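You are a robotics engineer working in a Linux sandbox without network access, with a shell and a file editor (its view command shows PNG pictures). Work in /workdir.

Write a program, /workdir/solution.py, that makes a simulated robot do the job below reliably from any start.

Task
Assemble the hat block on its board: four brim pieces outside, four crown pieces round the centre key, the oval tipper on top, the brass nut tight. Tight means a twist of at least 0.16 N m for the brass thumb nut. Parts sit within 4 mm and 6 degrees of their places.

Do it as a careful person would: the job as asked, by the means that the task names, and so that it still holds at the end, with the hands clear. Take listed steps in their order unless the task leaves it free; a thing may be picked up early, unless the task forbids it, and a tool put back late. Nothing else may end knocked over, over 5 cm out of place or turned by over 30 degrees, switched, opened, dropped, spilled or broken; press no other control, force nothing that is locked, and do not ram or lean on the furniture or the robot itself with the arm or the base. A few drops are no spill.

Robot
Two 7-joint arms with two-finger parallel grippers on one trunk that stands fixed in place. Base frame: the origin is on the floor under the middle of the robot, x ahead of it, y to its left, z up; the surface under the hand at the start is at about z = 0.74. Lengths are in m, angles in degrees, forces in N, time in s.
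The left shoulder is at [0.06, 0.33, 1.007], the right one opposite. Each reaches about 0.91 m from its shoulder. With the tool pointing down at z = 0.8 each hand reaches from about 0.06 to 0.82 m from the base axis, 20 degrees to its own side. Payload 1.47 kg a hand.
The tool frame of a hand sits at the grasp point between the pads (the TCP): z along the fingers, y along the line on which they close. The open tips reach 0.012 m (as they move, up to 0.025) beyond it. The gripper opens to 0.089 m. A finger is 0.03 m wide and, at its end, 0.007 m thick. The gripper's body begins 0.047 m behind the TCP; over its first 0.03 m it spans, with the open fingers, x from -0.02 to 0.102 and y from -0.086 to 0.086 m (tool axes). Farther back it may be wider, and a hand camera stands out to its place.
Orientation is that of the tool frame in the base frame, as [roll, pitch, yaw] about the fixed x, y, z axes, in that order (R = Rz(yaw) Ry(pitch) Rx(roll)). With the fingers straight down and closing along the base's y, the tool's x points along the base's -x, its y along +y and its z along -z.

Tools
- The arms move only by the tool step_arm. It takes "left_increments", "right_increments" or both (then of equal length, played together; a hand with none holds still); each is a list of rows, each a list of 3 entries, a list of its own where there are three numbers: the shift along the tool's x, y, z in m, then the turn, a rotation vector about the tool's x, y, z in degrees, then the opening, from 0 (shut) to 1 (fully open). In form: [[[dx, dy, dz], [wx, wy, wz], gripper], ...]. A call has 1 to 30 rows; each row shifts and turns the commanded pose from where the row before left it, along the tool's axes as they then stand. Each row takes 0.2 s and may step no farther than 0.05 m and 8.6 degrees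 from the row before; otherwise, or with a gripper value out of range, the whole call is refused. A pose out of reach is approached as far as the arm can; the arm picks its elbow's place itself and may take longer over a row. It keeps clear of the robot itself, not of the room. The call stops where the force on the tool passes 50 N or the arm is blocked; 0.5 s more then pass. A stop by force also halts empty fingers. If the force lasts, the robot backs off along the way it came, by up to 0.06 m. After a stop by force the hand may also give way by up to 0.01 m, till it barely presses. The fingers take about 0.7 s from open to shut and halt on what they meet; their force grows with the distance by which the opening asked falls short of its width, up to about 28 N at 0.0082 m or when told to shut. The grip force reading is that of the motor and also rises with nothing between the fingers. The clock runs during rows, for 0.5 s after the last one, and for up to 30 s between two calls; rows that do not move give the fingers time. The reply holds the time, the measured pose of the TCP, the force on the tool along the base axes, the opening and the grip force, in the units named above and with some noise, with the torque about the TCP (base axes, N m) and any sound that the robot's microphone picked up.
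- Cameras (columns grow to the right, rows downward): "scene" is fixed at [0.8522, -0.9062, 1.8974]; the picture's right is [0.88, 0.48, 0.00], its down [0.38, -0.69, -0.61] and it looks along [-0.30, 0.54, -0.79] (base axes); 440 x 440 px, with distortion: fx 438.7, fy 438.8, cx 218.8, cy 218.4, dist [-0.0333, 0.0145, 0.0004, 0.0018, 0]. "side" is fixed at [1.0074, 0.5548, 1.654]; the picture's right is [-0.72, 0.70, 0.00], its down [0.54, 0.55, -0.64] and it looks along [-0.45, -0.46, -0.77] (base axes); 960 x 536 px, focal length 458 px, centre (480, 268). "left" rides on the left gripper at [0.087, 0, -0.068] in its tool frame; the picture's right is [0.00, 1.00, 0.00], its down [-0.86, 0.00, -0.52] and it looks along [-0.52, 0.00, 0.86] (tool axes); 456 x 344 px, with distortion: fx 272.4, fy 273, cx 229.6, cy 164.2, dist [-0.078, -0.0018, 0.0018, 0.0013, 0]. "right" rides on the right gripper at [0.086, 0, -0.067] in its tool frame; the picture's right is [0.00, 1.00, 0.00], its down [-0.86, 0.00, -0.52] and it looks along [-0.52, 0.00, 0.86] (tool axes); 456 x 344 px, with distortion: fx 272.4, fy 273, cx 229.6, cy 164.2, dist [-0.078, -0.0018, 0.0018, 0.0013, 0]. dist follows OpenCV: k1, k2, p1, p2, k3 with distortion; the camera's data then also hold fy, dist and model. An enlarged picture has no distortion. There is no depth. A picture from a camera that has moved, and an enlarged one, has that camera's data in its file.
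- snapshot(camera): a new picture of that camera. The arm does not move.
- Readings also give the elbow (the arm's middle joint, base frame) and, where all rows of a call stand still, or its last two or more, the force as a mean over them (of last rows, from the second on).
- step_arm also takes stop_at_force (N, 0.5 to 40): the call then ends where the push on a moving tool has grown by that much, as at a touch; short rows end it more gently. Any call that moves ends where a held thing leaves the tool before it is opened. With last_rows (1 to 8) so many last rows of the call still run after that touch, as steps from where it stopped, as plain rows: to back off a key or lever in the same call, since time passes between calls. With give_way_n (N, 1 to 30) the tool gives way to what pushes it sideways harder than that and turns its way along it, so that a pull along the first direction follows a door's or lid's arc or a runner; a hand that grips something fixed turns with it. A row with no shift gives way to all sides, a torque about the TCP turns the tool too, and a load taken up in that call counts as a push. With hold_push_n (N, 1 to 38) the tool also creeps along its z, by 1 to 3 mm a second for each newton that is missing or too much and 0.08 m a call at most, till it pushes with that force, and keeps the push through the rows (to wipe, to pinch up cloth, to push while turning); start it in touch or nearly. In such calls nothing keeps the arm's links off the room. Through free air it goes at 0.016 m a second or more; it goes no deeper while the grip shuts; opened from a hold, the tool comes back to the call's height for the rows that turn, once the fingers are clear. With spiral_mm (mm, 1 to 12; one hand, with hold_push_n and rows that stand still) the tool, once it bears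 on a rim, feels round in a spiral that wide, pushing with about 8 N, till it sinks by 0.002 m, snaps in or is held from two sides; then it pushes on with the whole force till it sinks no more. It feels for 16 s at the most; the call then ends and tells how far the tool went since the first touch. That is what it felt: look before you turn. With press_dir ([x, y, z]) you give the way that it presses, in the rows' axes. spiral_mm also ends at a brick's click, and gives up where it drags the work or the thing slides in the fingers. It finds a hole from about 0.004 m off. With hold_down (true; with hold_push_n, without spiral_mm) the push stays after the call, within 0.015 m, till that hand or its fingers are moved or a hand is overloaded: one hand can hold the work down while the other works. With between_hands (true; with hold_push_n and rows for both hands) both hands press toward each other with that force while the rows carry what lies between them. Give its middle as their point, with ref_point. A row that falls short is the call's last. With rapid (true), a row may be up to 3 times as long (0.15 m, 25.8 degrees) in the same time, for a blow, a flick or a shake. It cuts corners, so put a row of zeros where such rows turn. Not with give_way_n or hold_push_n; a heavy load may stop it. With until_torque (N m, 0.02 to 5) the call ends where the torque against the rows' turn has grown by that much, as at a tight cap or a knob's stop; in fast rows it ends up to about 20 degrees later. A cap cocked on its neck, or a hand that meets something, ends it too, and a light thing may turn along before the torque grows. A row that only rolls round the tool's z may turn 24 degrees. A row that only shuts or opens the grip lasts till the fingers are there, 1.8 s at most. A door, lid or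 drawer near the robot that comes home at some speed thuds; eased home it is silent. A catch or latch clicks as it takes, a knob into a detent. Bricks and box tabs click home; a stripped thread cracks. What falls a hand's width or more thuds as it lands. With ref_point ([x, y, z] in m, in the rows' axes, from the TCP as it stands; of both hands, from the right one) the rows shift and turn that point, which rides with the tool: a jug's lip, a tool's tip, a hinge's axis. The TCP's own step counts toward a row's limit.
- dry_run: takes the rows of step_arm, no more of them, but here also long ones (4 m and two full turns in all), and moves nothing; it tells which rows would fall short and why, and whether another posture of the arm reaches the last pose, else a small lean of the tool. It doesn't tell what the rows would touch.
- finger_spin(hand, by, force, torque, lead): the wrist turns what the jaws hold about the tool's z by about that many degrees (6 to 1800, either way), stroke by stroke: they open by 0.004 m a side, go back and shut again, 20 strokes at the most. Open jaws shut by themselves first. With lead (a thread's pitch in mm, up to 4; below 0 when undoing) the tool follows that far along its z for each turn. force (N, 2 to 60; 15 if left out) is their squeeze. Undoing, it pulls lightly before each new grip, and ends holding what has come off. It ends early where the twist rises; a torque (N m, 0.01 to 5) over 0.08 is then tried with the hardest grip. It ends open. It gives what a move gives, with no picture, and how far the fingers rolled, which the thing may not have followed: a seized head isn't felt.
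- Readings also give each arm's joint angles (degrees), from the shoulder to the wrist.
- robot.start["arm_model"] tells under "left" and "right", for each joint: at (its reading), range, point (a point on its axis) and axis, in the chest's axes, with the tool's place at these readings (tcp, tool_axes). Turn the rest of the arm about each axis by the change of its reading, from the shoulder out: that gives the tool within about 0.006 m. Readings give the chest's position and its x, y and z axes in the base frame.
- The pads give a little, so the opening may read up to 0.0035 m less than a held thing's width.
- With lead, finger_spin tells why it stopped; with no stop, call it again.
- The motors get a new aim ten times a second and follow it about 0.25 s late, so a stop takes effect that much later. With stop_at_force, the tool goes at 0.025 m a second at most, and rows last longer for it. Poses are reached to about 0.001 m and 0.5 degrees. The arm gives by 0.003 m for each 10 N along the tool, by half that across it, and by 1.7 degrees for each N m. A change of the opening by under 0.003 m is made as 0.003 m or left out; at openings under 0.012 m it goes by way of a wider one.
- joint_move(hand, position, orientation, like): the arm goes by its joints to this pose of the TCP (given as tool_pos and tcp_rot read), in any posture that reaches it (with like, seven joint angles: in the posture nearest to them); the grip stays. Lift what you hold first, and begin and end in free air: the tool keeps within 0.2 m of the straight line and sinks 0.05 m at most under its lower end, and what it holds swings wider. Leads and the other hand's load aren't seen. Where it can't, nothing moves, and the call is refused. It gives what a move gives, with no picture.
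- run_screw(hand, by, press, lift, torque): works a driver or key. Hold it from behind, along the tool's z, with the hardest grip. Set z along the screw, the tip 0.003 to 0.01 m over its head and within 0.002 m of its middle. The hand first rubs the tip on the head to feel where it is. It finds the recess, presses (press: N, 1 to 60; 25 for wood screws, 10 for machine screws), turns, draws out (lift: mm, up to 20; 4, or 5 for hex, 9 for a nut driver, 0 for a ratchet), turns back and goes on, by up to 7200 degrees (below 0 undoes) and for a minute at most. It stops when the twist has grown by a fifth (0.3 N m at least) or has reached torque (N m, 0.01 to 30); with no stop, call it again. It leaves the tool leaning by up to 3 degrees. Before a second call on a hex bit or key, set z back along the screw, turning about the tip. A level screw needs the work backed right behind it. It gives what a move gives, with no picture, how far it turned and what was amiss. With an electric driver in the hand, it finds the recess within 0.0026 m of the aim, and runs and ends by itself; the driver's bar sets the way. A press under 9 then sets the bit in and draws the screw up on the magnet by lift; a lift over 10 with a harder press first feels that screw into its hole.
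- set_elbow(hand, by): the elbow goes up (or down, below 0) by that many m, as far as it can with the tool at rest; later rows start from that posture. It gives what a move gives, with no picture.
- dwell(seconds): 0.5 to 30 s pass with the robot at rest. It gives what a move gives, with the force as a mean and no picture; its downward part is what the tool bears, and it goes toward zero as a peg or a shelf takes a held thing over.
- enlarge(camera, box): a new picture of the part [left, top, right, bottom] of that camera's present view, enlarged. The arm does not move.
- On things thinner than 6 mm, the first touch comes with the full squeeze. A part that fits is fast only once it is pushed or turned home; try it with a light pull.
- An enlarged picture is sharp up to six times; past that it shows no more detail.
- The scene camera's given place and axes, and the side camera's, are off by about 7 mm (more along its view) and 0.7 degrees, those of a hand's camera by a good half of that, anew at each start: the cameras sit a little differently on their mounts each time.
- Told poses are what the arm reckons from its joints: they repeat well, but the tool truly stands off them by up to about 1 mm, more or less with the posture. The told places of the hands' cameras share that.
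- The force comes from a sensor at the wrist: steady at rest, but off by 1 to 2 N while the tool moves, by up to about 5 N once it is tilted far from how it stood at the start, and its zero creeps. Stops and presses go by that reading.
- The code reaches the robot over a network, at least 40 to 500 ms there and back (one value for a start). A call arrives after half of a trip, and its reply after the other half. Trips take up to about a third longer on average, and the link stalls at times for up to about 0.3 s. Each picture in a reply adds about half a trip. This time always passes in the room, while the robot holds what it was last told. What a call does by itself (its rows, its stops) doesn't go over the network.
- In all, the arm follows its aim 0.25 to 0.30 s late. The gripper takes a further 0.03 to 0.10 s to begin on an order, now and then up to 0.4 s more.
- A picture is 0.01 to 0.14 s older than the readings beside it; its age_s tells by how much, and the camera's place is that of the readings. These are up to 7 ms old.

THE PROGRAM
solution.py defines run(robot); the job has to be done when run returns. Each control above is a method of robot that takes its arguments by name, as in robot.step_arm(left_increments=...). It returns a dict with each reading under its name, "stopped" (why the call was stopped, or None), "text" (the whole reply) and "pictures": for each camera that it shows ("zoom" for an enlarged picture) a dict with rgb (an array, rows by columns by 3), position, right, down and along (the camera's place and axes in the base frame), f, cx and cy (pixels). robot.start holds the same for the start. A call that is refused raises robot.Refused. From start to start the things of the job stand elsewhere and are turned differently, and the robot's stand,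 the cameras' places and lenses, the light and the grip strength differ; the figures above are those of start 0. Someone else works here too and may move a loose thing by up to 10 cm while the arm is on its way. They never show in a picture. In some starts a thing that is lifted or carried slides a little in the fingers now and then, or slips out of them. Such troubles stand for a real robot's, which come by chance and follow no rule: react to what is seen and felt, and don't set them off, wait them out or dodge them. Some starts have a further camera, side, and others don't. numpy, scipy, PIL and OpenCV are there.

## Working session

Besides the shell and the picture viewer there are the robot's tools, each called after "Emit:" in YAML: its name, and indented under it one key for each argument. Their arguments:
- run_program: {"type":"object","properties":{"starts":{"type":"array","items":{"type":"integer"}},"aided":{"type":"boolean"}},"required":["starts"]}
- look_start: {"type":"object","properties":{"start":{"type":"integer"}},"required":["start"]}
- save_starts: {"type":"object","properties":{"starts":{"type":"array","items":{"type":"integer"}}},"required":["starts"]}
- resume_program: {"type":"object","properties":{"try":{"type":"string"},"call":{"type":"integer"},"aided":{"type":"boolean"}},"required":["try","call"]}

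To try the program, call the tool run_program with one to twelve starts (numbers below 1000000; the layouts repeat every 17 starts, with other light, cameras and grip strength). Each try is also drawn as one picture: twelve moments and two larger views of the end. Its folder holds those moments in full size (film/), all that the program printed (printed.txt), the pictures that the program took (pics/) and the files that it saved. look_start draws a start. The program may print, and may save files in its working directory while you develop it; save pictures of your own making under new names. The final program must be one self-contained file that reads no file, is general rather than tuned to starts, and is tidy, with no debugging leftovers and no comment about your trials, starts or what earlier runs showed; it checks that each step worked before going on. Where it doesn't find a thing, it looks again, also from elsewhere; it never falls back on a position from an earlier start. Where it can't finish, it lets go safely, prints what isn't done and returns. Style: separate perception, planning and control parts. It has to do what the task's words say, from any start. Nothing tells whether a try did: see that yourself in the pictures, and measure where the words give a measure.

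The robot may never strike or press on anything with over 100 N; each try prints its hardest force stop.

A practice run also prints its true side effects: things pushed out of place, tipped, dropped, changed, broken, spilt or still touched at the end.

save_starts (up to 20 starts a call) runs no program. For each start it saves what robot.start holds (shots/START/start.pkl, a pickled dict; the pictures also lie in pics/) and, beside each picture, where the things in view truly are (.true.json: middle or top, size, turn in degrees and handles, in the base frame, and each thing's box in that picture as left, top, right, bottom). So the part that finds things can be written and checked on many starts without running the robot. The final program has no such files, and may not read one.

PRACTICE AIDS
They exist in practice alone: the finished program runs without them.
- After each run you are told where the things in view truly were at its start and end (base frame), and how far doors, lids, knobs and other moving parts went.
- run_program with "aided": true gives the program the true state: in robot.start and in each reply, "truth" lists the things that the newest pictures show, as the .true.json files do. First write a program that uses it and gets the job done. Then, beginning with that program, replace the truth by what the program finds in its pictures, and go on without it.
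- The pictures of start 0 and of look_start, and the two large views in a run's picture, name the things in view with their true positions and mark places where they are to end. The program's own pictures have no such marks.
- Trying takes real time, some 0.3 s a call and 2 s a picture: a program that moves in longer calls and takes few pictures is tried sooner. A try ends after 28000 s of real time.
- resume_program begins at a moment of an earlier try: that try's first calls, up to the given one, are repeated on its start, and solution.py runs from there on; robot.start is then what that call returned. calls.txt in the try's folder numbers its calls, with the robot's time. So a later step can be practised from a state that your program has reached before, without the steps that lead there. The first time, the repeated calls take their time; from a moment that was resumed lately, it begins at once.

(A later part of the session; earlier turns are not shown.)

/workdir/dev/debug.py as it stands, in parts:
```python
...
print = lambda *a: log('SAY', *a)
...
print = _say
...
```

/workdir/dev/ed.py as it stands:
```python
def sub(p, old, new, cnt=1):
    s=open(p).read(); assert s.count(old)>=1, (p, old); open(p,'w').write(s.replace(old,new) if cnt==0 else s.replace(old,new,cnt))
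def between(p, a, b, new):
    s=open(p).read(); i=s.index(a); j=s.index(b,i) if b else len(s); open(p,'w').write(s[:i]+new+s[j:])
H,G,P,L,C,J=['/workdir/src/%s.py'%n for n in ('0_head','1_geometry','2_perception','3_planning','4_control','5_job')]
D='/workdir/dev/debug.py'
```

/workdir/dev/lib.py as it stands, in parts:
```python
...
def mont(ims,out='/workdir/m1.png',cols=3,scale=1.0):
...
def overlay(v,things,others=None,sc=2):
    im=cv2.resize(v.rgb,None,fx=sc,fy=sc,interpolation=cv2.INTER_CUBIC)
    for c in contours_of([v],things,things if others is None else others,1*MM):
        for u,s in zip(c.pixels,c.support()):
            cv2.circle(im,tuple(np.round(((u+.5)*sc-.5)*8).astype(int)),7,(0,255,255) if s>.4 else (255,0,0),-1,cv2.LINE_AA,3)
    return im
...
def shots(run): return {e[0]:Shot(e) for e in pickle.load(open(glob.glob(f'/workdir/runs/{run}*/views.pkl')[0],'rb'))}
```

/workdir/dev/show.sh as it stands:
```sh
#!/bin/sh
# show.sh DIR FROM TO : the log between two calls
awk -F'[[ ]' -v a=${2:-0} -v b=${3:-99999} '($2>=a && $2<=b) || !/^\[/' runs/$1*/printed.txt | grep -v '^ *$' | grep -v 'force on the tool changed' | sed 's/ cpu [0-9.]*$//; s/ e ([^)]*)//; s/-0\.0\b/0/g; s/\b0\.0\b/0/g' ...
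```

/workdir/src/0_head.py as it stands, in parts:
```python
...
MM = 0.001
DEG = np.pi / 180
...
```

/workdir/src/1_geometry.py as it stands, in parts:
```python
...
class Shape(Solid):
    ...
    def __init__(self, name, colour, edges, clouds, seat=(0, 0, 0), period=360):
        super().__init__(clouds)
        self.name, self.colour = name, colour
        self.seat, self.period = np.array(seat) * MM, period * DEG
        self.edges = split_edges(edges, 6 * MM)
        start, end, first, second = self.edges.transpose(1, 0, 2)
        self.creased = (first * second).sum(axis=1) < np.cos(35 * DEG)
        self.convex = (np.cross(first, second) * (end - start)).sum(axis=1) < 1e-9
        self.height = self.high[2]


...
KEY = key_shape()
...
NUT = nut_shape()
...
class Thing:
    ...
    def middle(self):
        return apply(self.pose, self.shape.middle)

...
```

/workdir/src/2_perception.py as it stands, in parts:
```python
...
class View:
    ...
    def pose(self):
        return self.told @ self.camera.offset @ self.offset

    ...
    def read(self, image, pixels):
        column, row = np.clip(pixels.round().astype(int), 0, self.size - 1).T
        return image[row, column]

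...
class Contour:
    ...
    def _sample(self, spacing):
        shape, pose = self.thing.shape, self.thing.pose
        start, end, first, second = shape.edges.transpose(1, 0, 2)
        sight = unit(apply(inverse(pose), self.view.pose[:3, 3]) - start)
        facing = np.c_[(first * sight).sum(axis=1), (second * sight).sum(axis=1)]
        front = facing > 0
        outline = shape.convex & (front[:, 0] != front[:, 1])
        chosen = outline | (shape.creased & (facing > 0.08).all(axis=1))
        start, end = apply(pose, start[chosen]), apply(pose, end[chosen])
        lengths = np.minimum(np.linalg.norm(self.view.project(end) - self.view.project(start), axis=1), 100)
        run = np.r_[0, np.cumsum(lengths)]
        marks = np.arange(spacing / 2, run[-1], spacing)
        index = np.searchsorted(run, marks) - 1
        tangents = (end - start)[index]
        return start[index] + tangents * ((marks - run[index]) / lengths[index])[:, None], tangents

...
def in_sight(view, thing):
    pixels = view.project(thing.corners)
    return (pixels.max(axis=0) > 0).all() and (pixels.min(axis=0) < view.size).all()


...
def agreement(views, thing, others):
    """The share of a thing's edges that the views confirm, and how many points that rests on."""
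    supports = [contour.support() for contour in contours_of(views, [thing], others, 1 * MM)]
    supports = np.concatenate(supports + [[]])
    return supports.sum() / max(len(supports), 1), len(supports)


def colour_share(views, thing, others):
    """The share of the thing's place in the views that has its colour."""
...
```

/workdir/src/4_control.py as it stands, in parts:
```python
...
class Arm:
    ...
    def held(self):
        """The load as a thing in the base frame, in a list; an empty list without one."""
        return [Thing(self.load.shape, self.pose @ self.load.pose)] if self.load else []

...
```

```bash
cd /workdir; for s in 6 8; do echo == $s; W=220 dev/show.sh 017_start$s | grep -E 'SAY|PLAN|Error|Traceback|TOUCH' | head -70 | cut -c1-150; done
```

```text
== 6
[47 105] PLAN long brim piece left at [0.372 0.319] c0.0 p0 r0 g(0,11) o73 seat[ 0.4  -0.02]
[76 165]   feel TOUCH (0.1 -0.4 3.0|0 -0.1 0.2) [ 0.   0.4 -1.5] [25.6, 18.9, 21.4, 126.1, -12.0, 36.5, -34.3]
[84 175] PLAN long brim piece left at [0.527 0.302] c0.0 p0 r0 g(0,11) o73 seat[ 0.6  -0.02]
[112 233]   feel TOUCH (0.1 0.3 2.2|0 -0.1 0.1) [0.3 0.3 0.6] [32.2, 47.0, 0.3, 77.5, -0.4, 55.4, -57.0]
[120 243] PLAN short brim piece left at [0.683 0.236] c0.0 p0 r0 g(7,0) o73 seat[0.5 0.1]
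[149 301]   feel TOUCH (0.6 -0.1 3.0|0 0 -0.2) [-0.2  0.6  0.3] [25.5, 19.9, 1.6, 122.8, -1.7, 37.5, 28.3]
[157 311] PLAN short brim piece left at [0.87  0.302] c4.5 p38 r-0 g(3,-27) o73 FETCH[0.4  0.21]
[180 364]   feel TOUCH (-0.1 0.3 20.8|0.4 0.2 0.1) [-0.1  0.6 -0.4] [-18.3, 21.0, 39.9, 169.1, 16.3, -45.8, -20.8]
[182 368] PLAN short brim piece left at [0.4   0.209] c0.0 p0 r0 g(7,0) o73 seat[ 0.5  -0.14]
[213 433]   feel TOUCH (0.3 0.2 2.6|0.1 -0.1 -0.1) [0.2 0.4 0.3] [35.0, 47.7, 17.5, 78.4, -15.7, 56.0, -123.7]
[221 445] PLAN short crown piece right at [ 0.473 -0.259] c0.0 p0 r0 g(-4,0) o76 seat[0.5  0.04]
[251 505]   feel TOUCH (0.2 -0.2 4.4|0.1 -0.5 0) [-0.3 -0.1 -0.1] [27.0, 28.4, 15.1, 100.7, -9.2, 52.6, -44.0]
[259 516] PLAN short crown piece right at [ 0.389 -0.551] c0.0 p0 r0 g(-4,-0) o76 seat[ 0.5  -0.08]
[268 531] SAY Looking again, because the short crown piece is not where it was.
[281 552] PLAN short crown piece right at [ 0.479 -0.583] c0.0 p0 r0 g(-4,-0) o76 seat[ 0.5  -0.08]
[311 612]   feel TOUCH (-0.3 0.3 3.3|0.1 0 -0.3) [-0.4  0.2 -0.6] [14.1, 16.7, 16.7, 117.3, -7.2, 47.4, -54.7]
[319 622] PLAN long crown piece right at [ 0.665 -0.499] c0.3 p0 r0 g(14,3) o75 seat[ 0.45 -0.02]
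[346 680]   feel TOUCH (0.5 0 2.5|0 0 -0.2) [ 0.7  0.4 -2.5] [19.5, 16.6, 22.1, 122.4, -12.8, 40.5, -39.0]
[354 691] PLAN long crown piece right at [ 0.665 -0.291] c0.3 p0 r0 g(-14,3) o75 seat[ 0.55 -0.02]
[384 751]   feel TOUCH (-0.5 0.2 2.5|-0.3 0 0) [-0.7  0.2 -2.9] [14.9, 36.3, 22.3, 91.5, -13.8, 58.0, -48.4]
[392 762] PLAN centre key right at [ 0.515 -0.478] c0.0 p0 r0 g(0,-0) o44 seat[ 0.5  -0.02]
[419 813]   feel TOUCH (0.2 0.4 6.9|0.1 0.1 0.2) [-0.3  0.2 -0.3] [9.4, 13.1, 28.7, 99.1, -6.8, 68.8, -50.1]
[422 843]   feel TOUCH (0.2 0.5 8.1|0 -0.3 0) [ 0.8  0.6 -2.1] [10.2, 17.1, 27.4, 108.2, -9.4, 56.1, -48.5]
[432 868] PLAN tipper right at [ 0.354 -0.285] c0.0 p0 r0 g(-0,0) o74 seat[ 0.5  -0.02]
[459 922]   feel TOUCH (0.6 0.2 3.7|0.2 -0.1 -0.1) [-0.3  0.3  0.5] [24.4, 18.0, 11.9, 108.1, -4.6, 54.3, -51.0]
[467 931] SAY Looking again, because the centre key is not seen in its seat.
[611 1185] SAY Looking again, because no way was found to take the centre key.
[623 1201] SAY Looking again, because no way was found to take the centre key.
[635 1218] SAY Looking again, because no way was found to take the centre key.
[647 1235] SAY Looking again, because no way was found to take the centre key.
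[659 1252] SAY Looking again, because no way was found to take the centre key.
[671 1268] SAY Looking again, because no way was found to take the centre key.
[683 1285] SAY Looking again, because no way was found to take the centre key.
[695 1301] SAY Looking again, because no way was found to take the centre key.
[707 1318] SAY Looking again, because no way was found to take the centre key.
[719 1334] SAY Looking again, because no way was found to take the centre key.
[731 1351] SAY Looking again, because no way was found to take the centre key.
[743 1367] SAY Looking again, because no way was found to take the centre key.
[755 1384] SAY Looking again, because no way was found to take the centre key.
[767 1400] SAY Looking again, because no way was found to take the centre key.
[779 1416] SAY Looking again, because no way was found to take the centre key.
[791 1433] SAY Looking again, because no way was found to take the centre key.
[803 1449] SAY Looking again, because no way was found to take the centre key.
[815 1466] SAY Looking again, because no way was found to take the centre key.
[827 1482] SAY Looking again, because no way was found to take the centre key.
[839 1499] SAY Looking again, because no way was found to take the centre key.
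[851 1516] SAY Looking again, because no way was found to take the centre key.
[863 1532] SAY Looking again, because no way was found to take the centre key.
[875 1549] SAY Looking again, because no way was found to take the centre key.
[887 1565] SAY Giving up, because too much went wrong; at last no way was found to take the centre key.
[888 1569] SAY Not done: a centre key is not on the board.
[888 1569] SAY Not done: a thumb nut is not on the board.
[888 1569] SAY Not done: the nut is not tight.
== 8
[47 92] PLAN long brim piece left at [0.412 0.444] c0.0 p0 r0 g(0,11) o73 seat[0.69 0.08]
[74 149]   feel TOUCH (0.2 -0.3 2.7|0.1 0.1 0.1) [-0.3  0.7  0.1] [11.0, 59.0, 19.3, 58.3, -18.3, 65.4, -69.8]
[83 159] PLAN long brim piece left at [0.558 0.457] c0.0 p0 r0 g(0,11) o73 seat[0.5  0.11]
[112 216]   feel TOUCH (0.6 0.4 2.6|0 0 0) [-0.1 -0.1  0.5] [1.7, 19.5, 25.3, 126.0, -13.6, 37.2, -62.2]
[120 226] PLAN short brim piece left at [0.742 0.55 ] c0.0 p0 r0 g(7,-0) o73 seat[ 0.58 -0.02]
[151 285]   feel TOUCH (0.3 -0.2 3.0|-0.2 0.1 -0.4) [-0.9  0.8  0.1] [33.1, 42.0, 2.2, 86.3, -1.5, 51.7, 25.8]
[159 294] PLAN short brim piece left at [0.821 0.368] c1.0 p15 r-0 g(7,2) o73 seat[0.61 0.22]
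[188 346]   feel TOUCH (0.6 -0.6 3.1|-0.3 0.2 0) [-0.4  0.4 -0.4] [10.0, 24.5, 1.1, 120.7, -5.6, 20.1, 5.4]
[196 354] PLAN short crown piece right at [ 0.518 -0.149] c0.0 p0 r0 g(-4,-0) o76 seat[0.59 0.04]
[227 406]   feel TOUCH (0 0.5 2.7|0 0.3 -0.2) [-0.1 -0.6  0.2] [33.0, 42.0, 2.7, 77.4, -1.4, 61.1, -45.6]
[235 414] PLAN short crown piece right at [ 0.518 -0.291] c0.5 p8 r-0 g(-4,0) o76 seat[0.6  0.16]
[260 460]   feel TOUCH (0.2 0 2.9|0.2 0.1 0.2) [-0.1 -0.5  0.3] [35.5, 60.1, 10.3, 47.6, -3.8, 66.9, -40.0]
[268 469] PLAN long crown piece right at [ 0.702 -0.272] c0.3 p0 r0 g(14,3) o75 seat[0.55 0.1 ]
[296 520]   feel TOUCH (0.6 -0.1 2.8|-0.2 0.1 -0.1) [ 1.2 -0.7 -1.7] [51.5, 44.5, -11.2, 76.7, 6.4, 57.8, 138.7]
[304 531] PLAN long crown piece right at [ 0.774 -0.133] c1.6 p22 r-0 g(1,3) o75 seat[0.65 0.09]
[330 578]   feel TOUCH (-0.6 0.2 2.6|0.1 0 0) [-0.8  0.2 -2.2] [16.0, 54.6, 23.8, 66.1, 0, 50.9, -52.4]
[338 587] PLAN centre key right at [ 0.704 -0.407] c0.5 p8 r-0 g(2,-0) o44 seat[0.6 0.1]
[366 643]   feel TOUCH (-0.4 0.4 2.3|-0.1 0 0.1) [ 0.4 -0.2  0.5] [20.0, 45.6, 26.7, 69.7, -15.1, 62.3, -36.8]
[374 651] PLAN tipper right at [ 0.377 -0.202] c0.0 p0 r0 g(0,-0) o74 seat[0.6 0.1]
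[410 710] SAY Looking again, because the centre key is not seen in its seat.
[551 922] SAY Giving up, because the centre key was not found.
[552 930] SAY Not done: a centre key is not on the board.
[552 930] SAY Not done: a thumb nut is not on the board.
[552 930] SAY Not done: the nut is not tight.
```

```bash
cd /workdir; for s in 6 8; do W=330 dev/show.sh 017_start$s | grep -E 'INSP' | sed 's/TRUE board.*) \([a-z]*(.*\)$/\1/' ; done;  W=330 dev/show.sh 017_start6 408 431 | cut -c1-330; W=330 dev/show.sh 017_start6 459 612 | grep -v 'loose'| cut -c1-200
```

```text
[47 105] INSP  TRUE board [0.5, -0.02] -90.0 
[84 175] INSP 0.89 TRUE board [0.5, -0.02] -90.0 lbp(0 -0.5 -0.8|0 t0)
[120 243] INSP 0.86 0.93 lbp(0 -0.5 -0.8|0 t0)
[157 311] INSP 0.86 0.84 0.95 sbp(0.5 -1.0 -0.8|0 t0)
[221 445] INSP 0.83 0.88 0.88 0.94 sbp(1.5 0 -0.8|0 t0)
[259 516] INSP 0.89 0.88 0.91 0.84 0.96 scp(0.3 0 -0.3|0 t0)
[281 552] INSP 0.84 0.85 0.80 0.91 0.95 scp(0.3 0 -0.3|0 t0)
[319 622] INSP 0.85 0.85 0.78 0.83 0.93 0.94 scp(0.3 0 -0.3|0 t0)
[354 691] INSP 0.81 0.85 0.80 0.79 0.92 0.92 0.93 lcp(0 0.7 -0.3|-1 t0)
[392 762] INSP 0.73 0.86 0.78 0.77 0.91 0.84 0.88 0.91 lcp(0 0.7 -0.3|-1 t0)
[432 868] INSP 0.78 0.78 0.75 0.79 0.88 0.88 0.88 0.92 0.64 ck(0 0 -0.8|-1 t0)
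[611 1185] INSP 0.77 0.73 0.76 0.80 0.76 0.79 0.81 0.90 0.86 t(0 1.0 -0.7|-1 t0)
[623 1201] INSP 0.74 0.75 0.77 0.77 0.76 0.84 0.85 0.89 0.86 t(0 1.0 -0.7|-1 t0)
[635 1218] INSP 0.77 0.76 0.75 0.78 0.75 0.82 0.84 0.88 0.85 t(0 1.0 -0.7|-1 t0)
[647 1235] INSP 0.79 0.76 0.77 0.80 0.74 0.83 0.85 0.86 0.84 t(0 1.0 -0.7|-1 t0)
[659 1252] INSP 0.78 0.76 0.76 0.76 0.72 0.83 0.87 0.85 0.84 t(0 1.0 -0.7|-1 t0)
[671 1268] INSP 0.78 0.76 0.72 0.80 0.75 0.83 0.86 0.83 0.83 t(0 1.0 -0.7|-1 t0)
[683 1285] INSP 0.79 0.77 0.74 0.79 0.72 0.84 0.84 0.84 0.83 t(0 1.0 -0.7|-1 t0)
[695 1301] INSP 0.81 0.79 0.74 0.79 0.78 0.84 0.85 0.85 0.82 t(0 1.0 -0.7|-1 t0)
[707 1318] INSP 0.78 0.78 0.73 0.75 0.78 0.81 0.87 0.85 0.82 t(0 1.0 -0.7|-1 t0)
[719 1334] INSP 0.78 0.75 0.72 0.78 0.75 0.79 0.85 0.86 0.81 t(0 1.0 -0.7|-1 t0)
[731 1351] INSP 0.81 0.78 0.71 0.78 0.77 0.80 0.83 0.87 0.81 t(0 1.0 -0.7|-1 t0)
[743 1367] INSP 0.78 0.77 0.70 0.80 0.78 0.77 0.86 0.86 0.80 t(0 1.0 -0.7|-1 t0)
[755 1384] INSP 0.79 0.76 0.75 0.80 0.74 0.78 0.84 0.88 0.81 t(0 1.0 -0.7|-1 t0)
[767 1400] INSP 0.80 0.78 0.71 0.80 0.74 0.78 0.86 0.89 0.82 t(0 1.0 -0.7|-1 t0)
[779 1416] INSP 0.77 0.76 0.71 0.80 0.75 0.78 0.86 0.89 0.81 t(0 1.0 -0.7|-1 t0)
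[791 1433] INSP 0.80 0.77 0.70 0.78 0.76 0.74 0.86 0.91 0.83 t(0 1.0 -0.7|-1 t0)
[803 1449] INSP 0.78 0.75 0.69 0.78 0.79 0.80 0.86 0.91 0.81 t(0 1.0 -0.7|-1 t0)
[815 1466] INSP 0.79 0.77 0.72 0.81 0.77 0.75 0.85 0.92 0.83 t(0 1.0 -0.7|-1 t0)
[827 1482] INSP 0.78 0.76 0.69 0.79 0.74 0.80 0.85 0.92 0.80 t(0 1.0 -0.7|-1 t0)
[839 1499] INSP 0.80 0.80 0.71 0.83 0.75 0.78 0.84 0.92 0.80 t(0 1.0 -0.7|-1 t0)
[851 1516] INSP 0.78 0.76 0.70 0.81 0.78 0.81 0.86 0.91 0.81 t(0 1.0 -0.7|-1 t0)
[863 1532] INSP 0.82 0.78 0.68 0.76 0.76 0.76 0.85 0.91 0.79 t(0 1.0 -0.7|-1 t0)
[875 1549] INSP 0.80 0.78 0.71 0.77 0.77 0.78 0.86 0.91 0.80 t(0 1.0 -0.7|-1 t0)
[887 1565] INSP 0.81 0.74 0.69 0.82 0.77 0.81 0.85 0.92 0.80 t(0 1.0 -0.7|-1 t0)
[47 92] INSP  TRUE board [0.596, 0.098] -99.0 
[83 159] INSP 0.87 TRUE board [0.596, 0.098] -99.0 lbp(0.4 0.7 -0.8|0 t0)
[120 226] INSP 0.63 0.86 lbp(-0.4 -0.4 -0.8|0 t0)
[159 294] INSP 0.76 0.76 0.89 sbp(1.7 1.8 -0.8|0 t0)
[196 354] INSP 0.70 0.77 0.75 0.90 sbp(1.7 1.8 -0.8|0 t0)
[235 414] INSP 0.84 0.88 0.78 0.78 0.95 scp(-0.1 1.0 -0.3|0 t0)
[268 469] INSP 0.83 0.88 0.77 0.91 0.92 0.97 scp(0 0 -0.3|1 t0)
[304 531] INSP 0.87 0.86 0.75 0.82 0.90 0.94 0.94 lcp(-0.5 0.3 -0.3|1 t0)
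[338 587] INSP 0.89 0.69 0.81 0.78 0.83 0.89 0.91 0.86 lcp(-0.5 0.3 -0.3|1 t0)
[374 651] INSP 0.78 0.76 0.82 0.69 0.93 0.88 0.92 0.86 0.72 ck(0 0 -0.8|1 t0)
[410 796]   held 0.88 (0.9 0.6 1.0|0.6 -0.1 0.4)
[410 796]   asm True 0.82 [499.3 -19.6 740.5] 89.88 (0 0 0|0 0 0) (0.3 0.4 0|0 0 -0.5) (0.1 0.4 0|0 0 -0.5)
[410 796]   snug (0 0 0|0 0 0)
[412 801]   feel  (0 0.2 -0.3|0.3 0.4 0.1) [-0.2  0.3 -1.7] 
[414 801]   held 0.90 (1.0 0.7 0.2|0.6 -0.2 0)
[414 801]   asm True 0.84 [499.3 -19.7 740.5] 89.88 (0 0 0|0 0 0) (0.3 0.4 0|0 0 -0.5) (0.1 0.4 0|0 0 -0.5)
[414 801]   snug (0 0 0|0 0 0)
[415 803]   feel  (0.5 0.5 0.2|0.2 0.4 0.5) [-0.2  0.3 -1.7] 
[416 804]   square (0.4 -0.4 0.5|0.1 0.1 0.1)
[417 807]   feel  (0.5 -0.3 -1.0|0.1 0.1 0.1) [-0.2  0.2 -1.6] 
[418 811]   feel  (0.7 0 -0.1|0.1 0.1 0.1) [-0.2  0.2 -1.8] 
[419 813]   feel TOUCH (0.2 0.4 6.9|0.1 0.1 0.2) [-0.3  0.2 -0.3] [9.4, 13.1, 28.7, 99.1, -6.8, 68.8, -50.1]
[420 830]   spin ['right_tool_pos: [0.4983, -0.0225, 0.9802]', 'right_tcp_rot: [179.7, -0.4, 88.9]', 'right_wrist_force: [-0.1, 1.0, -2.3]', 'right_ft_torque: [0.09, 0.02, 0]', 'right_finger_gap: 0.022', 'right_finger_force: 19.3', 'the right tool went since the first touch: [-0.0009, -0.0019, -0.0074]'] None
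[421 837]   feel  (1.1 0.3 1.1|0 -0.1 1.3) [-0.2  0.2 -1.6] 
[422 843]   feel TOUCH (0.2 0.5 8.1|0 -0.3 0) [ 0.8  0.6 -2.1] [10.2, 17.1, 27.4, 108.2, -9.4, 56.1, -48.5]
[423 858]   stopped step_arm stopped in row 1 (right hand): it sank and bears again, or is held from two sides; the commanded pose is now the measured one
[423 858]   spin ['right_tool_pos: [0.4986, -0.0206, 0.8867]', 'right_tcp_rot: [179.3, -0.3, 89.3]', 'right_wrist_force: [0.8, 0.7, -1.7]', 'right_ft_torque: [-0.06, -0.06, 0]', 'right_finger_gap: 0.022', 'right_finger_force: 20.0', 'the right tool went since the first touch: [-0.0001, 0.0011, -0.0007]', 'stopped in row 1 (right
[424 859]   feel  (0 0.1 0.9|0 0 0) [-0.1  0.1 -0.6] 
[425 859]   held 0.91 (1.2 0.3 -0.9|0.5 -0.9 0.1)
[426 861]   gap 28.5 -> 28.8 [-0.2  0.3 -0.2]
[427 864]   feel  (-0.7 0.4 -0.6|0.1 0 0) [-0.2  0.1 -0.3] 
[459 922]   feel TOUCH (0.6 0.2 3.7|0.2 -0.1 -0.1) [-0.3  0.3  0.5] [24.4, 18.0, 11.9, 108.1, -4.6, 54.3, -51.0]
[460 922]   held 0.85 (-0.2 0.3 0.6|0.1 0.1 0.2)
[461 924]   gap 58.5 -> 58.0 [-0.3  0.3  0.2]
[462 927]   feel  (-0.4 -0.1 0.1|0 -0.1 0) [-0.3  0.4  0. ] 
[467 931]   asm True 0.87 [498.5 -20.6 739.3] 89.90 (0.3 0.8 0|0 0 -0.3) (0.1 0.2 0|0 0 -0.7) (0.3 -0.7 0|0 0 -0.7)
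[467 931] SAY Looking again, because the centre key is not seen in its seat.
[467 931]   TRUTH 
[476 944]   asm True 0.72 [498.6 -19.8 740.7] 90.14 (0.5 0.6| -0.3) (0.3 0.7 0|0 0 -0.3) (0.3 -0.7 0|0 0 -0.7)
[476 944] UPDATE True 3 missing ['centre key', 'thumb nut']
[520 1018]   asm True 0.71 [499.1 -19.3 740.2] 90.30 (0.5 0.8| -0.2) (0.2 0.7 0|0 0 -0.3) (0.4 -0.7 0|0 0 -0.8)
[520 1018] UPDATE True 14 missing ['centre key']
[564 1095]   asm True 0.70 [499.3 -19.4 740.2] 90.32 (0.5 0.9| -0.2) (0.2 0.6 0|0 0 -0.3) (0.3 -0.6 0|0 0 -0.8)
[564 1095] UPDATE True 14 missing ['centre key']
[608 1175]   asm True 0.69 [499.1 -19.4 740.3] 90.22 (0.5 0.8| -0.1) (0.1 0.7 0|0 0 -0.3) (0.3 -0.7 0|0 0 -0.8)
[608 1175] UPDATE True 14 missing []
[611 1185]   asm True 0.80 [498.8 -20.4 739.6] 90.16 (0.5 0.8| -0.1) (0.1 0.6 0|0 0 -0.3) (0.3 -0.6 0|0 0 -0.8)
[611 1185] INSP 0.77 0.73 0.76 0.80 0.76 0.79 0.81 0.90 0.86 TRUE board [0.5, -0.02] -90.0 lbp(0 -0.5 -0.8|0 t0) lbp(0 -0.5 -0.8|0 t0) sbp(0.5 -1.0 -0.8|0 t0) sbp(1.5 0 -0.8|0 t0) scp(0.3 -1.0 -0.3|0 
[611 1185] SAY Looking again, because no way was found to take the centre key.
[611 1185]   TRUTH 
```

View /workdir/runs/017_start6/film.png

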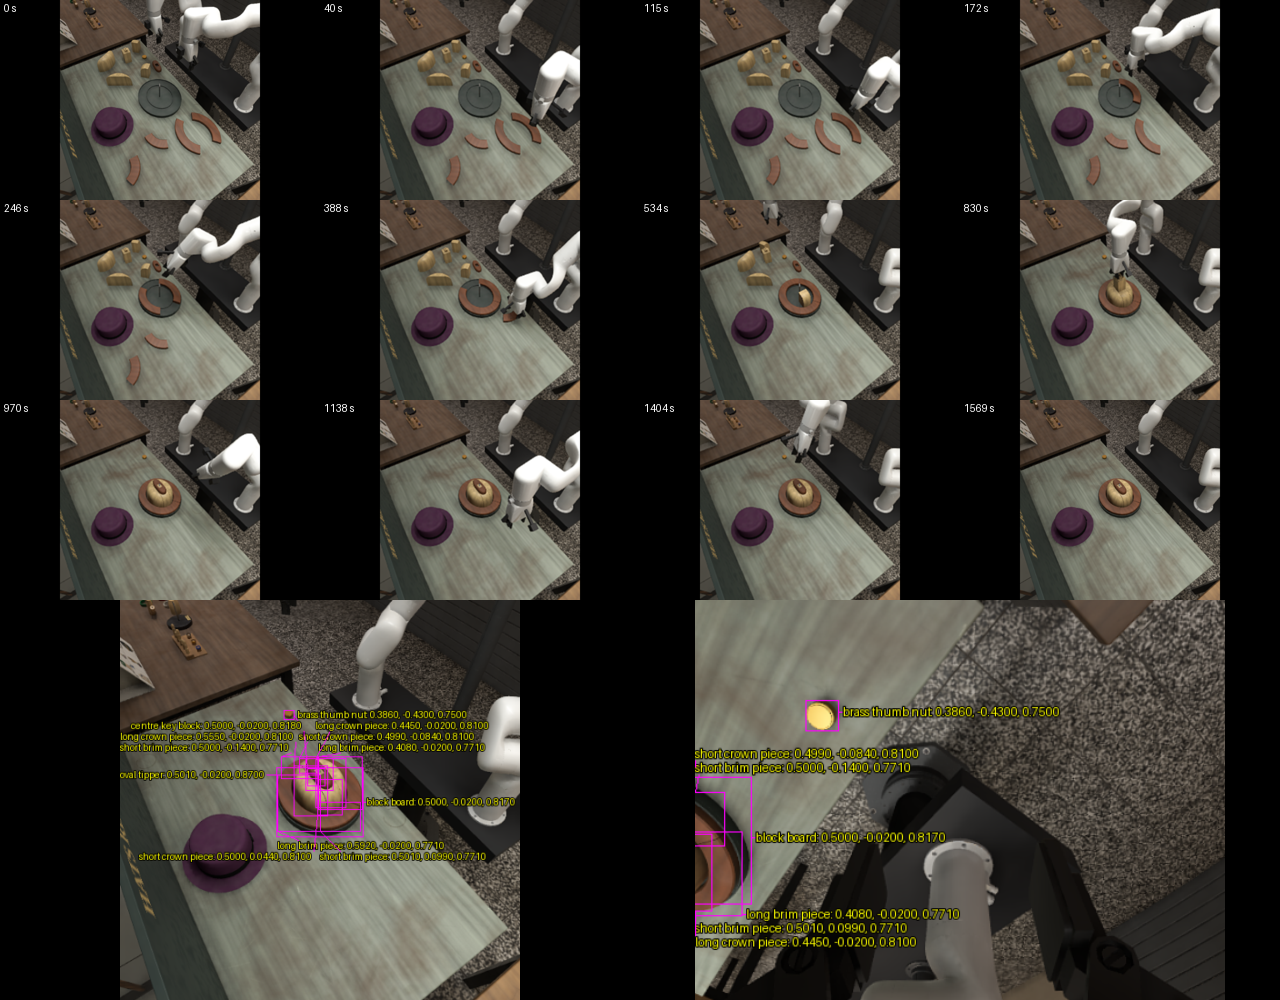

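```bash
cd /workdir; export OMP_NUM_THREADS=1 OPENBLAS_NUM_THREADS=1; grep -E '^\[(419|422|76|346) ' runs/017_start6/printed.txt | cut -c1-260; python3 - <<'E'
exec(open('/workdir/dev/lib.py').read())
S=shots('017_start6'); ks=sorted(S)
k=[k for k in ks if k>=611][0]; sc=S[k].scene
print([(t.shape.name,t.middle.round(3)) for t in sc.loose])
key=[t for t in sc.loose if t.shape is KEY][0]
V=[S[k].views[0] for k in ks if 564<k<=608]
V=[v for v in V if in_sight(v,key)]
print(len(V),agreement(V,key,sc.things),colour_share(V,key,sc.things))
nut=[t for t in sc.loose if t.shape is NUT][0]
W=[S[k].views[0] for k in ks if 467<k<=476]
print([ (agreement([v],nut,sc.things),colour_share([v],nut,sc.things)) for v in W])
mont([overlay(v,[key,nut],sc.things,1) for v in V[:3]+W],cols=3)
E
```

```text
[76 165]   stopped step_arm stopped in row 9 (left hand): the force on the tool changed by as much as was asked; the commanded pose now lies on the row's line, as far along as th
[76 165]   feel TOUCH (0.1 -0.4 3.0|0.0 -0.1 0.2) e (0.0 0.0 0.0|0.0 0.0 0.0) [ 0.   0.4 -1.5] [25.6, 18.9, 21.4, 126.1, -12.0, 36.5, -34.3]
[346 680]   stopped step_arm stopped in row 4 (right hand): the force on the tool changed by as much as was asked; the commanded pose now lies on the row's line, as far along as t
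[346 680]   feel TOUCH (0.5 0.0 2.5|-0.0 -0.0 -0.2) e (0.0 0.0 0.0|0.0 0.0 0.0) [ 0.7  0.4 -2.5] [19.5, 16.6, 22.1, 122.4, -12.8, 40.5, -39.0]
[419 813]   stopped step_arm stopped in row 8 (right hand): the force on the tool changed by as much as was asked; the commanded pose now lies on the row's line, as far along as t
[419 813]   feel TOUCH (0.2 0.4 6.9|0.1 0.1 0.2) e (0.0 0.0 0.0|0.0 0.0 0.0) [-0.3  0.2 -0.3] [9.4, 13.1, 28.7, 99.1, -6.8, 68.8, -50.1]
[422 843]   stopped step_arm stopped in row 26 (right hand): the force on the tool changed by as much as was asked; the commanded pose now lies on the row's line, as far along as 
[422 843]   feel TOUCH (0.2 0.5 8.1|0.0 -0.3 -0.0) e (0.0 0.0 0.0|0.0 0.0 0.0) [ 0.8  0.6 -2.1] [10.2, 17.1, 27.4, 108.2, -9.4, 56.1, -48.5]
[('thumb nut', array([ 0.385, -0.429,  0.75 ])), ('centre key', array([0.856, 0.726, 0.799]))]
1 (np.float64(0.48494473476356637), 31) 0.9807692307692307
[((np.float64(0.7200595261975734), 16), np.float64(1.0)), ((np.float64(0.0), 0), np.float64(0.0)), ((np.float64(0.0), 0), np.float64(0.0))]
```

View /workdir/m1.png

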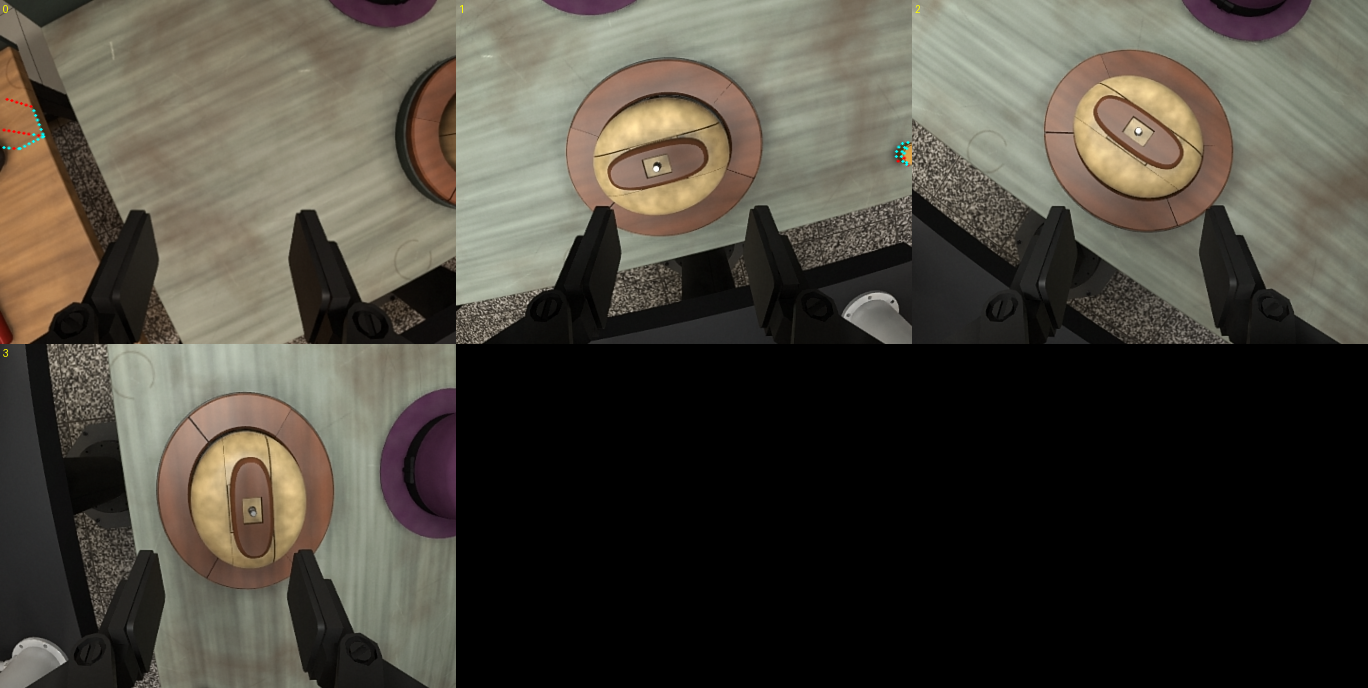

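```bash
cd /workdir; cat > dev/held.sh <<'E'
#!/bin/sh
# held.sh RUN: in-hand measurements per move
W=200 dev/show.sh $1 | awk '/PLAN/{printf "\n%s %s %s %s:",$4,$5,$6,$(NF-6)} / held /{sub(/.*held /,""); printf " %s",$0} END{print ""}' | cut -c1-${W:-200}
E
chmod +x dev/held.sh; for r in 017_start6 017_start8 014 015; do dev/held.sh $r; done
```

```text
long brim piece p0: 0.85 (-0.2 1.0 0.7|-0.2 -0.1 -0.4) 0.90 (-0.2 0.9 0.5|-0.3 0 0) 0.91 (-0.2 0.9 0.4|-0.2 0.1 -0.2)
long brim piece p0: 0.92 (-0.7 0.5 0.1|-0.2 -0.1 0.4) 0.91 (-0.7 0.6 0|0 0 0.3) 0.92 (-0.8 0.8 -0.5|0.2 0.2 0.3)
short brim piece c0.0: 0.92 (0.7 -1.1 -0.2|0 0.1 0.4) 0.92 (0.3 -0.8 0.2|-0.5 0 0.4) 0.92 (0.3 -1.0 0.1|-0.2 0.1 0.5)
short brim piece c4.5: 0.94 (-1.3 -1.1 -0.3|-0.8 -0.5 -1.0)
short brim piece p0: 0.92 (0.3 1.0 -0.8|-0.1 0 0.2) 0.92 (0.9 0.9 -0.5|-0.2 0.1 0.4) 0.86 (0.9 1.0 -1.2|-0.8 0.5 0.1)
short crown piece c0.0: 0.99 (0.3 0.1 -0.7|-0.6 1.0 -0.1) 0.99 (0.6 0.2 -1.0|-0.7 0.5 0.2) 0.98 (0.8 0 -1.1|-0.5 0.6 -0.2)
short crown piece p0:
short crown piece p0: 0.91 (-0.2 0.4 -0.1|0.1 0.3 0) 0.91 (0.2 0.4 4.1|-0.1 0.9 0.1) 0.92 (0.3 0.2 5.0|-0.1 1.1 0.8)
long crown piece p0: 0.99 (0 -0.4 0.2|0.2 0.3 -0.3) 0.89 (-0.2 -0.9 0.3|0.2 0 -0.4) 0.99 (0 -0.6 0.4|0.3 0.3 -0.1)
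long crown piece p0: 0.98 (0.4 1.0 1.1|-0.2 0.2 -0.2) 0.87 (0.8 0.7 1.0|-0.2 0.3 -0.3) 1.00 (0.9 0.6 0.9|-0.3 0 0)
centre key right p0: 0.88 (0.9 0.6 1.0|0.6 -0.1 0.4) 0.90 (1.0 0.7 0.2|0.6 -0.2 0) from two sides; the commanded pose is now the measured one 0.91 (1.2 0.3 -0.9|0.5 -0.9 0.1)
tipper right at p0: 0.85 (-0.2 0.1 0.5|0.1 0.1 0.2) 0.87 (-0.2 0.3 -0.2|0 0.2 0.2) 0.85 (-0.2 0.3 0.6|0.1 0.1 0.2)

long brim piece c0.0: 0.92 (-0.3 0.9 0.3|-0.5 -0.2 0) 0.91 (0 0.9 0.2|-0.1 0.1 -0.1) 0.92 (-0.2 1.1 0|0 0.2 -0.1)
long brim piece c0.0: 0.83 (0.4 1.0 -0.4|0.8 -0.4 -0.4) 0.91 (0.4 1.3 -0.2|0.2 0 -0.2) 0.84 (0.4 1.4 -0.3|0.2 0.2 -0.1)
short brim piece p0: 0.87 (0.6 0.6 -0.8|0.1 -0.3 -0.7) 0.88 (0.2 0.4 -1.0|0.1 0.1 -0.6) 0.86 (0.2 0.7 -0.5|0.6 0.2 -0.8)
short brim piece c1.0: 0.90 (0.1 -0.2 -0.6|-1.3 -0.2 -1.2) 0.90 (-0.3 -0.4 0|-1.4 -0.1 -1.3) 0.77 (-0.3 -0.5 0.1|-1.3 -0.1 -1.2)
short crown piece c0.0: 0.89 (-0.7 0.1 -0.1|-0.4 -0.1 -0.2) 0.89 (-0.4 -0.3 -0.3|-0.3 -0.2 -0.2) 0.85 (-0.3 -0.5 -0.1|-0.4 0.1 0.2)
short crown piece c0.5: 1.00 (-0.1 -0.3 -0.5|-0.1 0.4 0.1) 0.98 (0.1 -0.2 -0.5|-0.2 0.4 0) 0.96 (0.3 -0.2 -0.7|-0.3 0.3 0)
long crown piece p0: 0.96 (-0.1 1.6 -0.6|-0.2 0 0) 0.84 (0 1.2 -0.6|0 0.2 0.2) 0.99 (0 1.5 -0.5|0.1 0.3 0.1)
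long crown piece c1.6: 0.89 (-0.4 0.5 0.9|0 0.3 0) 0.94 (-0.2 0.3 0.8|-0.5 0.4 0) 0.96 (-0.2 0.3 0.2|0 0.5 0.2)
centre key right c0.5: 0.85 (0.4 -0.2 -0.7|0.2 -0.3 0) 0.83 (0.4 -0.1 -0.9|0.2 -0.2 0) 0.94 (2.3 0.4 -2.4|1.5 -0.5 0.6)
tipper right at c0.0: 0.88 (0.6 -0.3 0.5|0.2 -0.1 0) 0.90 (0.5 -0.2 -0.2|0.1 -0.2 0) 0.82 (0.4 -0.3 0|0.2 0 0)

long crown piece c0.3: 0.98 (-1.1 -0.2 -0.5|0.1 -0.1 -0.3) 0.77 (-1.4 0 -0.6|0.2 0 -0.2) 0.97 (-1.3 -0.5 -1.5|-0.3 0 -0.1)
long crown piece c0.3: 0.98 (-0.2 0.8 -0.8|-0.2 0.1 0.2) 0.92 (-0.4 1.1 -1.2|-0.2 0.4 0.1) 0.96 (-0.5 0.7 -1.6|-0.4 0.3 0.5)
centre key right c0.0: 0.87 (-1.2 1.0 0.7|-0.2 -0.3 -0.2) 0.87 (-1.2 0.7 0.5|-0.2 -0.2 0) 0.81 (-0.8 0.6 0.5|-0.2 -0.1 0) 0.86 (-1.1 0.7 0.4|-0.3 -0.3 -0.2) 0.87 (-0.7 0.6 1.0|-0.1 -0.2 -0.2) 0.57 (-0
tipper right at c0.0: 0.69 (0.4 0.6 -0.1|0.1 0.6 0.4) 0.72 (0.8 0.9 0.2|0.3 0.5 0.3) 0.73 (0.7 0.6 0|0.2 0.4 0.3) 0.70 (0.6 1.0 -0.1|0.3 0.6 0.3) 0.71 (0.7 0.8 -0.1|0.2 0.6 0.3) 0.73 (0.7 0.7 -0.1|0.3

centre key right c0.0: 0.86 (-0.8 0.9 -0.6|0.1 -0.2 0) 0.85 (-1.0 1.0 -0.3|0.1 -0.1 0.1) from two sides; the commanded pose is now the measured one 0.59 (-0.5 0.8 -0.9|0.4 -1.3 0.4)
tipper right at c0.0: 0.87 (-0.2 1.0 -0.9|-0.1 0.2 0) 0.88 (-0.2 0.2 -0.6|-0.1 0.3 0) from two sides; the commanded pose is now the measured one 0.84 (-0.1 0.6 -0.8|-0.1 0.8 0.1)
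thumb nut right c0.0: 0.74 (-9.1 0.4 7.8|0.6 -3.6 -0.1) 0.69 (-8.8 0.2 8.5|1.4 -3.9 0)
```

```bash
cd /workdir; export OMP_NUM_THREADS=1 OPENBLAS_NUM_THREADS=1; python3 dev/t6.py 017_start6 017_start8 13 | grep -v guess | cut -c1-300 > /tmp/a.txt &
sleep 3; cd /workdir; python3 - <<'E'
exec(open('/workdir/dev/ed.py').read())
sub(G,"        self.creased = (first * second).sum(axis=1) < np.cos(35 * DEG)\n","        self.bend = np.arccos(np.clip((first * second).sum(axis=1), -1, 1))\n")
sub(P,"""        chosen = outline | (shape.creased & (facing > 0.08).all(axis=1))
""","""        pixel = np.linalg.norm(self.thing.middle - self.view.pose[:3, 3]) / self.view.focal[0]
        creased = shape.bend > (35 if pixel < 1.2 * MM else 65) * DEG
        chosen = outline | (creased & (facing > 0.08).all(axis=1))
""")
E
OMP_NUM_THREADS=1 python3 dev/t6.py 017_start6 017_start8 13 | grep -v guess | cut -c1-300; wait; echo; cat /tmp/a.txt
```

```text
017_start6
  cal [ 2.5 -1.4  6.5  0.3  0.3  0.2] [ 1.3 -0.8 -3.1 -0.1  0.5  0.3]
  cal [ 2.7 -1.3  6.4  0.3  0.3  0.2] [ 1.1 -0.9 -3.3 -0.1  0.5  0.3]
   12 h(-3,1,-0)0.22 lbp(-0,0,-0)0.95 lbp(-0,1,-0)0.93 lcp(-1,2,0)0.94 lcp(-1,2,0)0.92 b(-1,1,-0)0.54 sbp(-1,-0,-0)0.90 sbp(1,0,0)0.94 ck(-1,1,-0)0.88 scp(-2,1,0)0.89 scp(-1,2,0)0.85 tn(-1,1,4)0.71 19s
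017_start8
  cal [ 3.5 -3.7 -0.6  0.   0.1  0.5] [ 3.2  4.5 -1.4 -0.3 -0.1  0.1]
  cal [ 3.3 -4.1 -0.9 -0.1  0.1  0.4] [ 4.1  4.8 -1.7 -0.2 -0.2  0. ]
   13 lbp(-1,-0,0)0.90 h(-5,-3,-0)0.26 lbp(-0,-0,0)0.90 lcp(-0,0,1)0.88 lcp(-0,0,0)0.90 b(-2,-2,-5)0.51 sbp(0,-0,0)0.93 sbp(-1,-1,-0)0.89 ck(-0,1,0)0.89 scp(-1,-0,0)0.88 scp(-1,-0,-0)0.88 tn(-1,1,5)0.69 t(-1,-0,-0)0.95 19s
13
  cal [-5.   2.7 -1.7  0.3 -0.2 -0.1] [ 4.8  2.5 -0.5 -0.2  0.  -0.3]
  cal [-4.8  3.5 -1.9  0.3 -0.2 -0.1] [ 4.5  3.1 -0.7 -0.2  0.1 -0.4]
   13 lbp(-0,-0,0)0.91 lbp(0,-1,0)0.89 ?0.25 lcp(-1,-1,-0)0.88 lcp(-1,-0,0)0.85 b(-0,-1,-0)0.58 sbp(0,-1,-0)0.91 sbp(-1,0,-0)0.85 ck(-1,-0,-0)0.85 scp(-0,-1,-0)0.80 scp(-0,-1,-0)0.87 t(-0,-1,-0)0.90 tn(-3,-1,0)0.45 20s

017_start6
  cal [ 2.9 -1.1  5.9  0.3  0.2  0.2] [ 1.2 -0.8 -3.  -0.1  0.5  0.3]
  cal [ 2.7 -1.1  6.1  0.3  0.3  0.3] [ 1.2 -0.8 -3.2 -0.1  0.5  0.3]
   13 h(-3,1,-0)0.22 lbp(-0,1,-0)0.81 lbp(-0,0,-0)0.76 lcp(-1,2,0)0.94 lcp(-1,2,0)0.91 b(-1,1,1)0.56 sbp(-1,-0,-0)0.83 ck(-1,1,-0)0.88 sbp(1,0,0)0.77 scp(-1,1,0)0.90 scp(-1,2,0)0.85 tn(-1,1,3)0.69 t(-1,1,-0)0.93 22s
017_start8
  cal [ 3.4 -3.7 -0.7 -0.   0.1  0.4] [ 3.3  4.9 -1.3 -0.2 -0.1  0.1]
  cal [ 3.  -3.5 -1.3  0.   0.1  0.4] [ 4.1  4.5 -1.7 -0.3 -0.2  0. ]
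   13 h(-5,-3,-0)0.25 lbp(-1,-0,0)0.77 lbp(-0,-0,0)0.74 lcp(-0,0,1)0.88 lcp(-0,0,0)0.89 b(-1,-0,-0)0.53 ck(-0,1,0)0.89 sbp(0,-0,0)0.71 scp(-0,-0,0)0.88 sbp(-1,-1,-0)0.70 scp(-1,-0,-0)0.88 tn(-0,-0,1)0.63 t(-1,-0,-0)0.93 22s
13
  cal [-4.8  2.8 -1.9  0.3 -0.2 -0.1] [ 4.7  2.6 -0.6 -0.2  0.  -0.3]
  cal [-4.7  3.4 -2.   0.3 -0.3 -0.1] [ 4.6  3.1 -0.7 -0.2  0.  -0.4]
   13 ?0.25 lcp(-1,-1,-0)0.88 lbp(-0,-1,0)0.75 lbp(0,-1,0)0.73 lcp(-1,-0,0)0.85 b(-0,-1,-0)0.56 sbp(-1,0,-0)0.75 ck(-1,-0,-0)0.86 sbp(0,-1,-0)0.73 scp(-0,-1,-0)0.80 scp(-0,-1,-0)0.87 t(0,-1,-0)0.85 tn(1,-0,-2)0.53 22s
```

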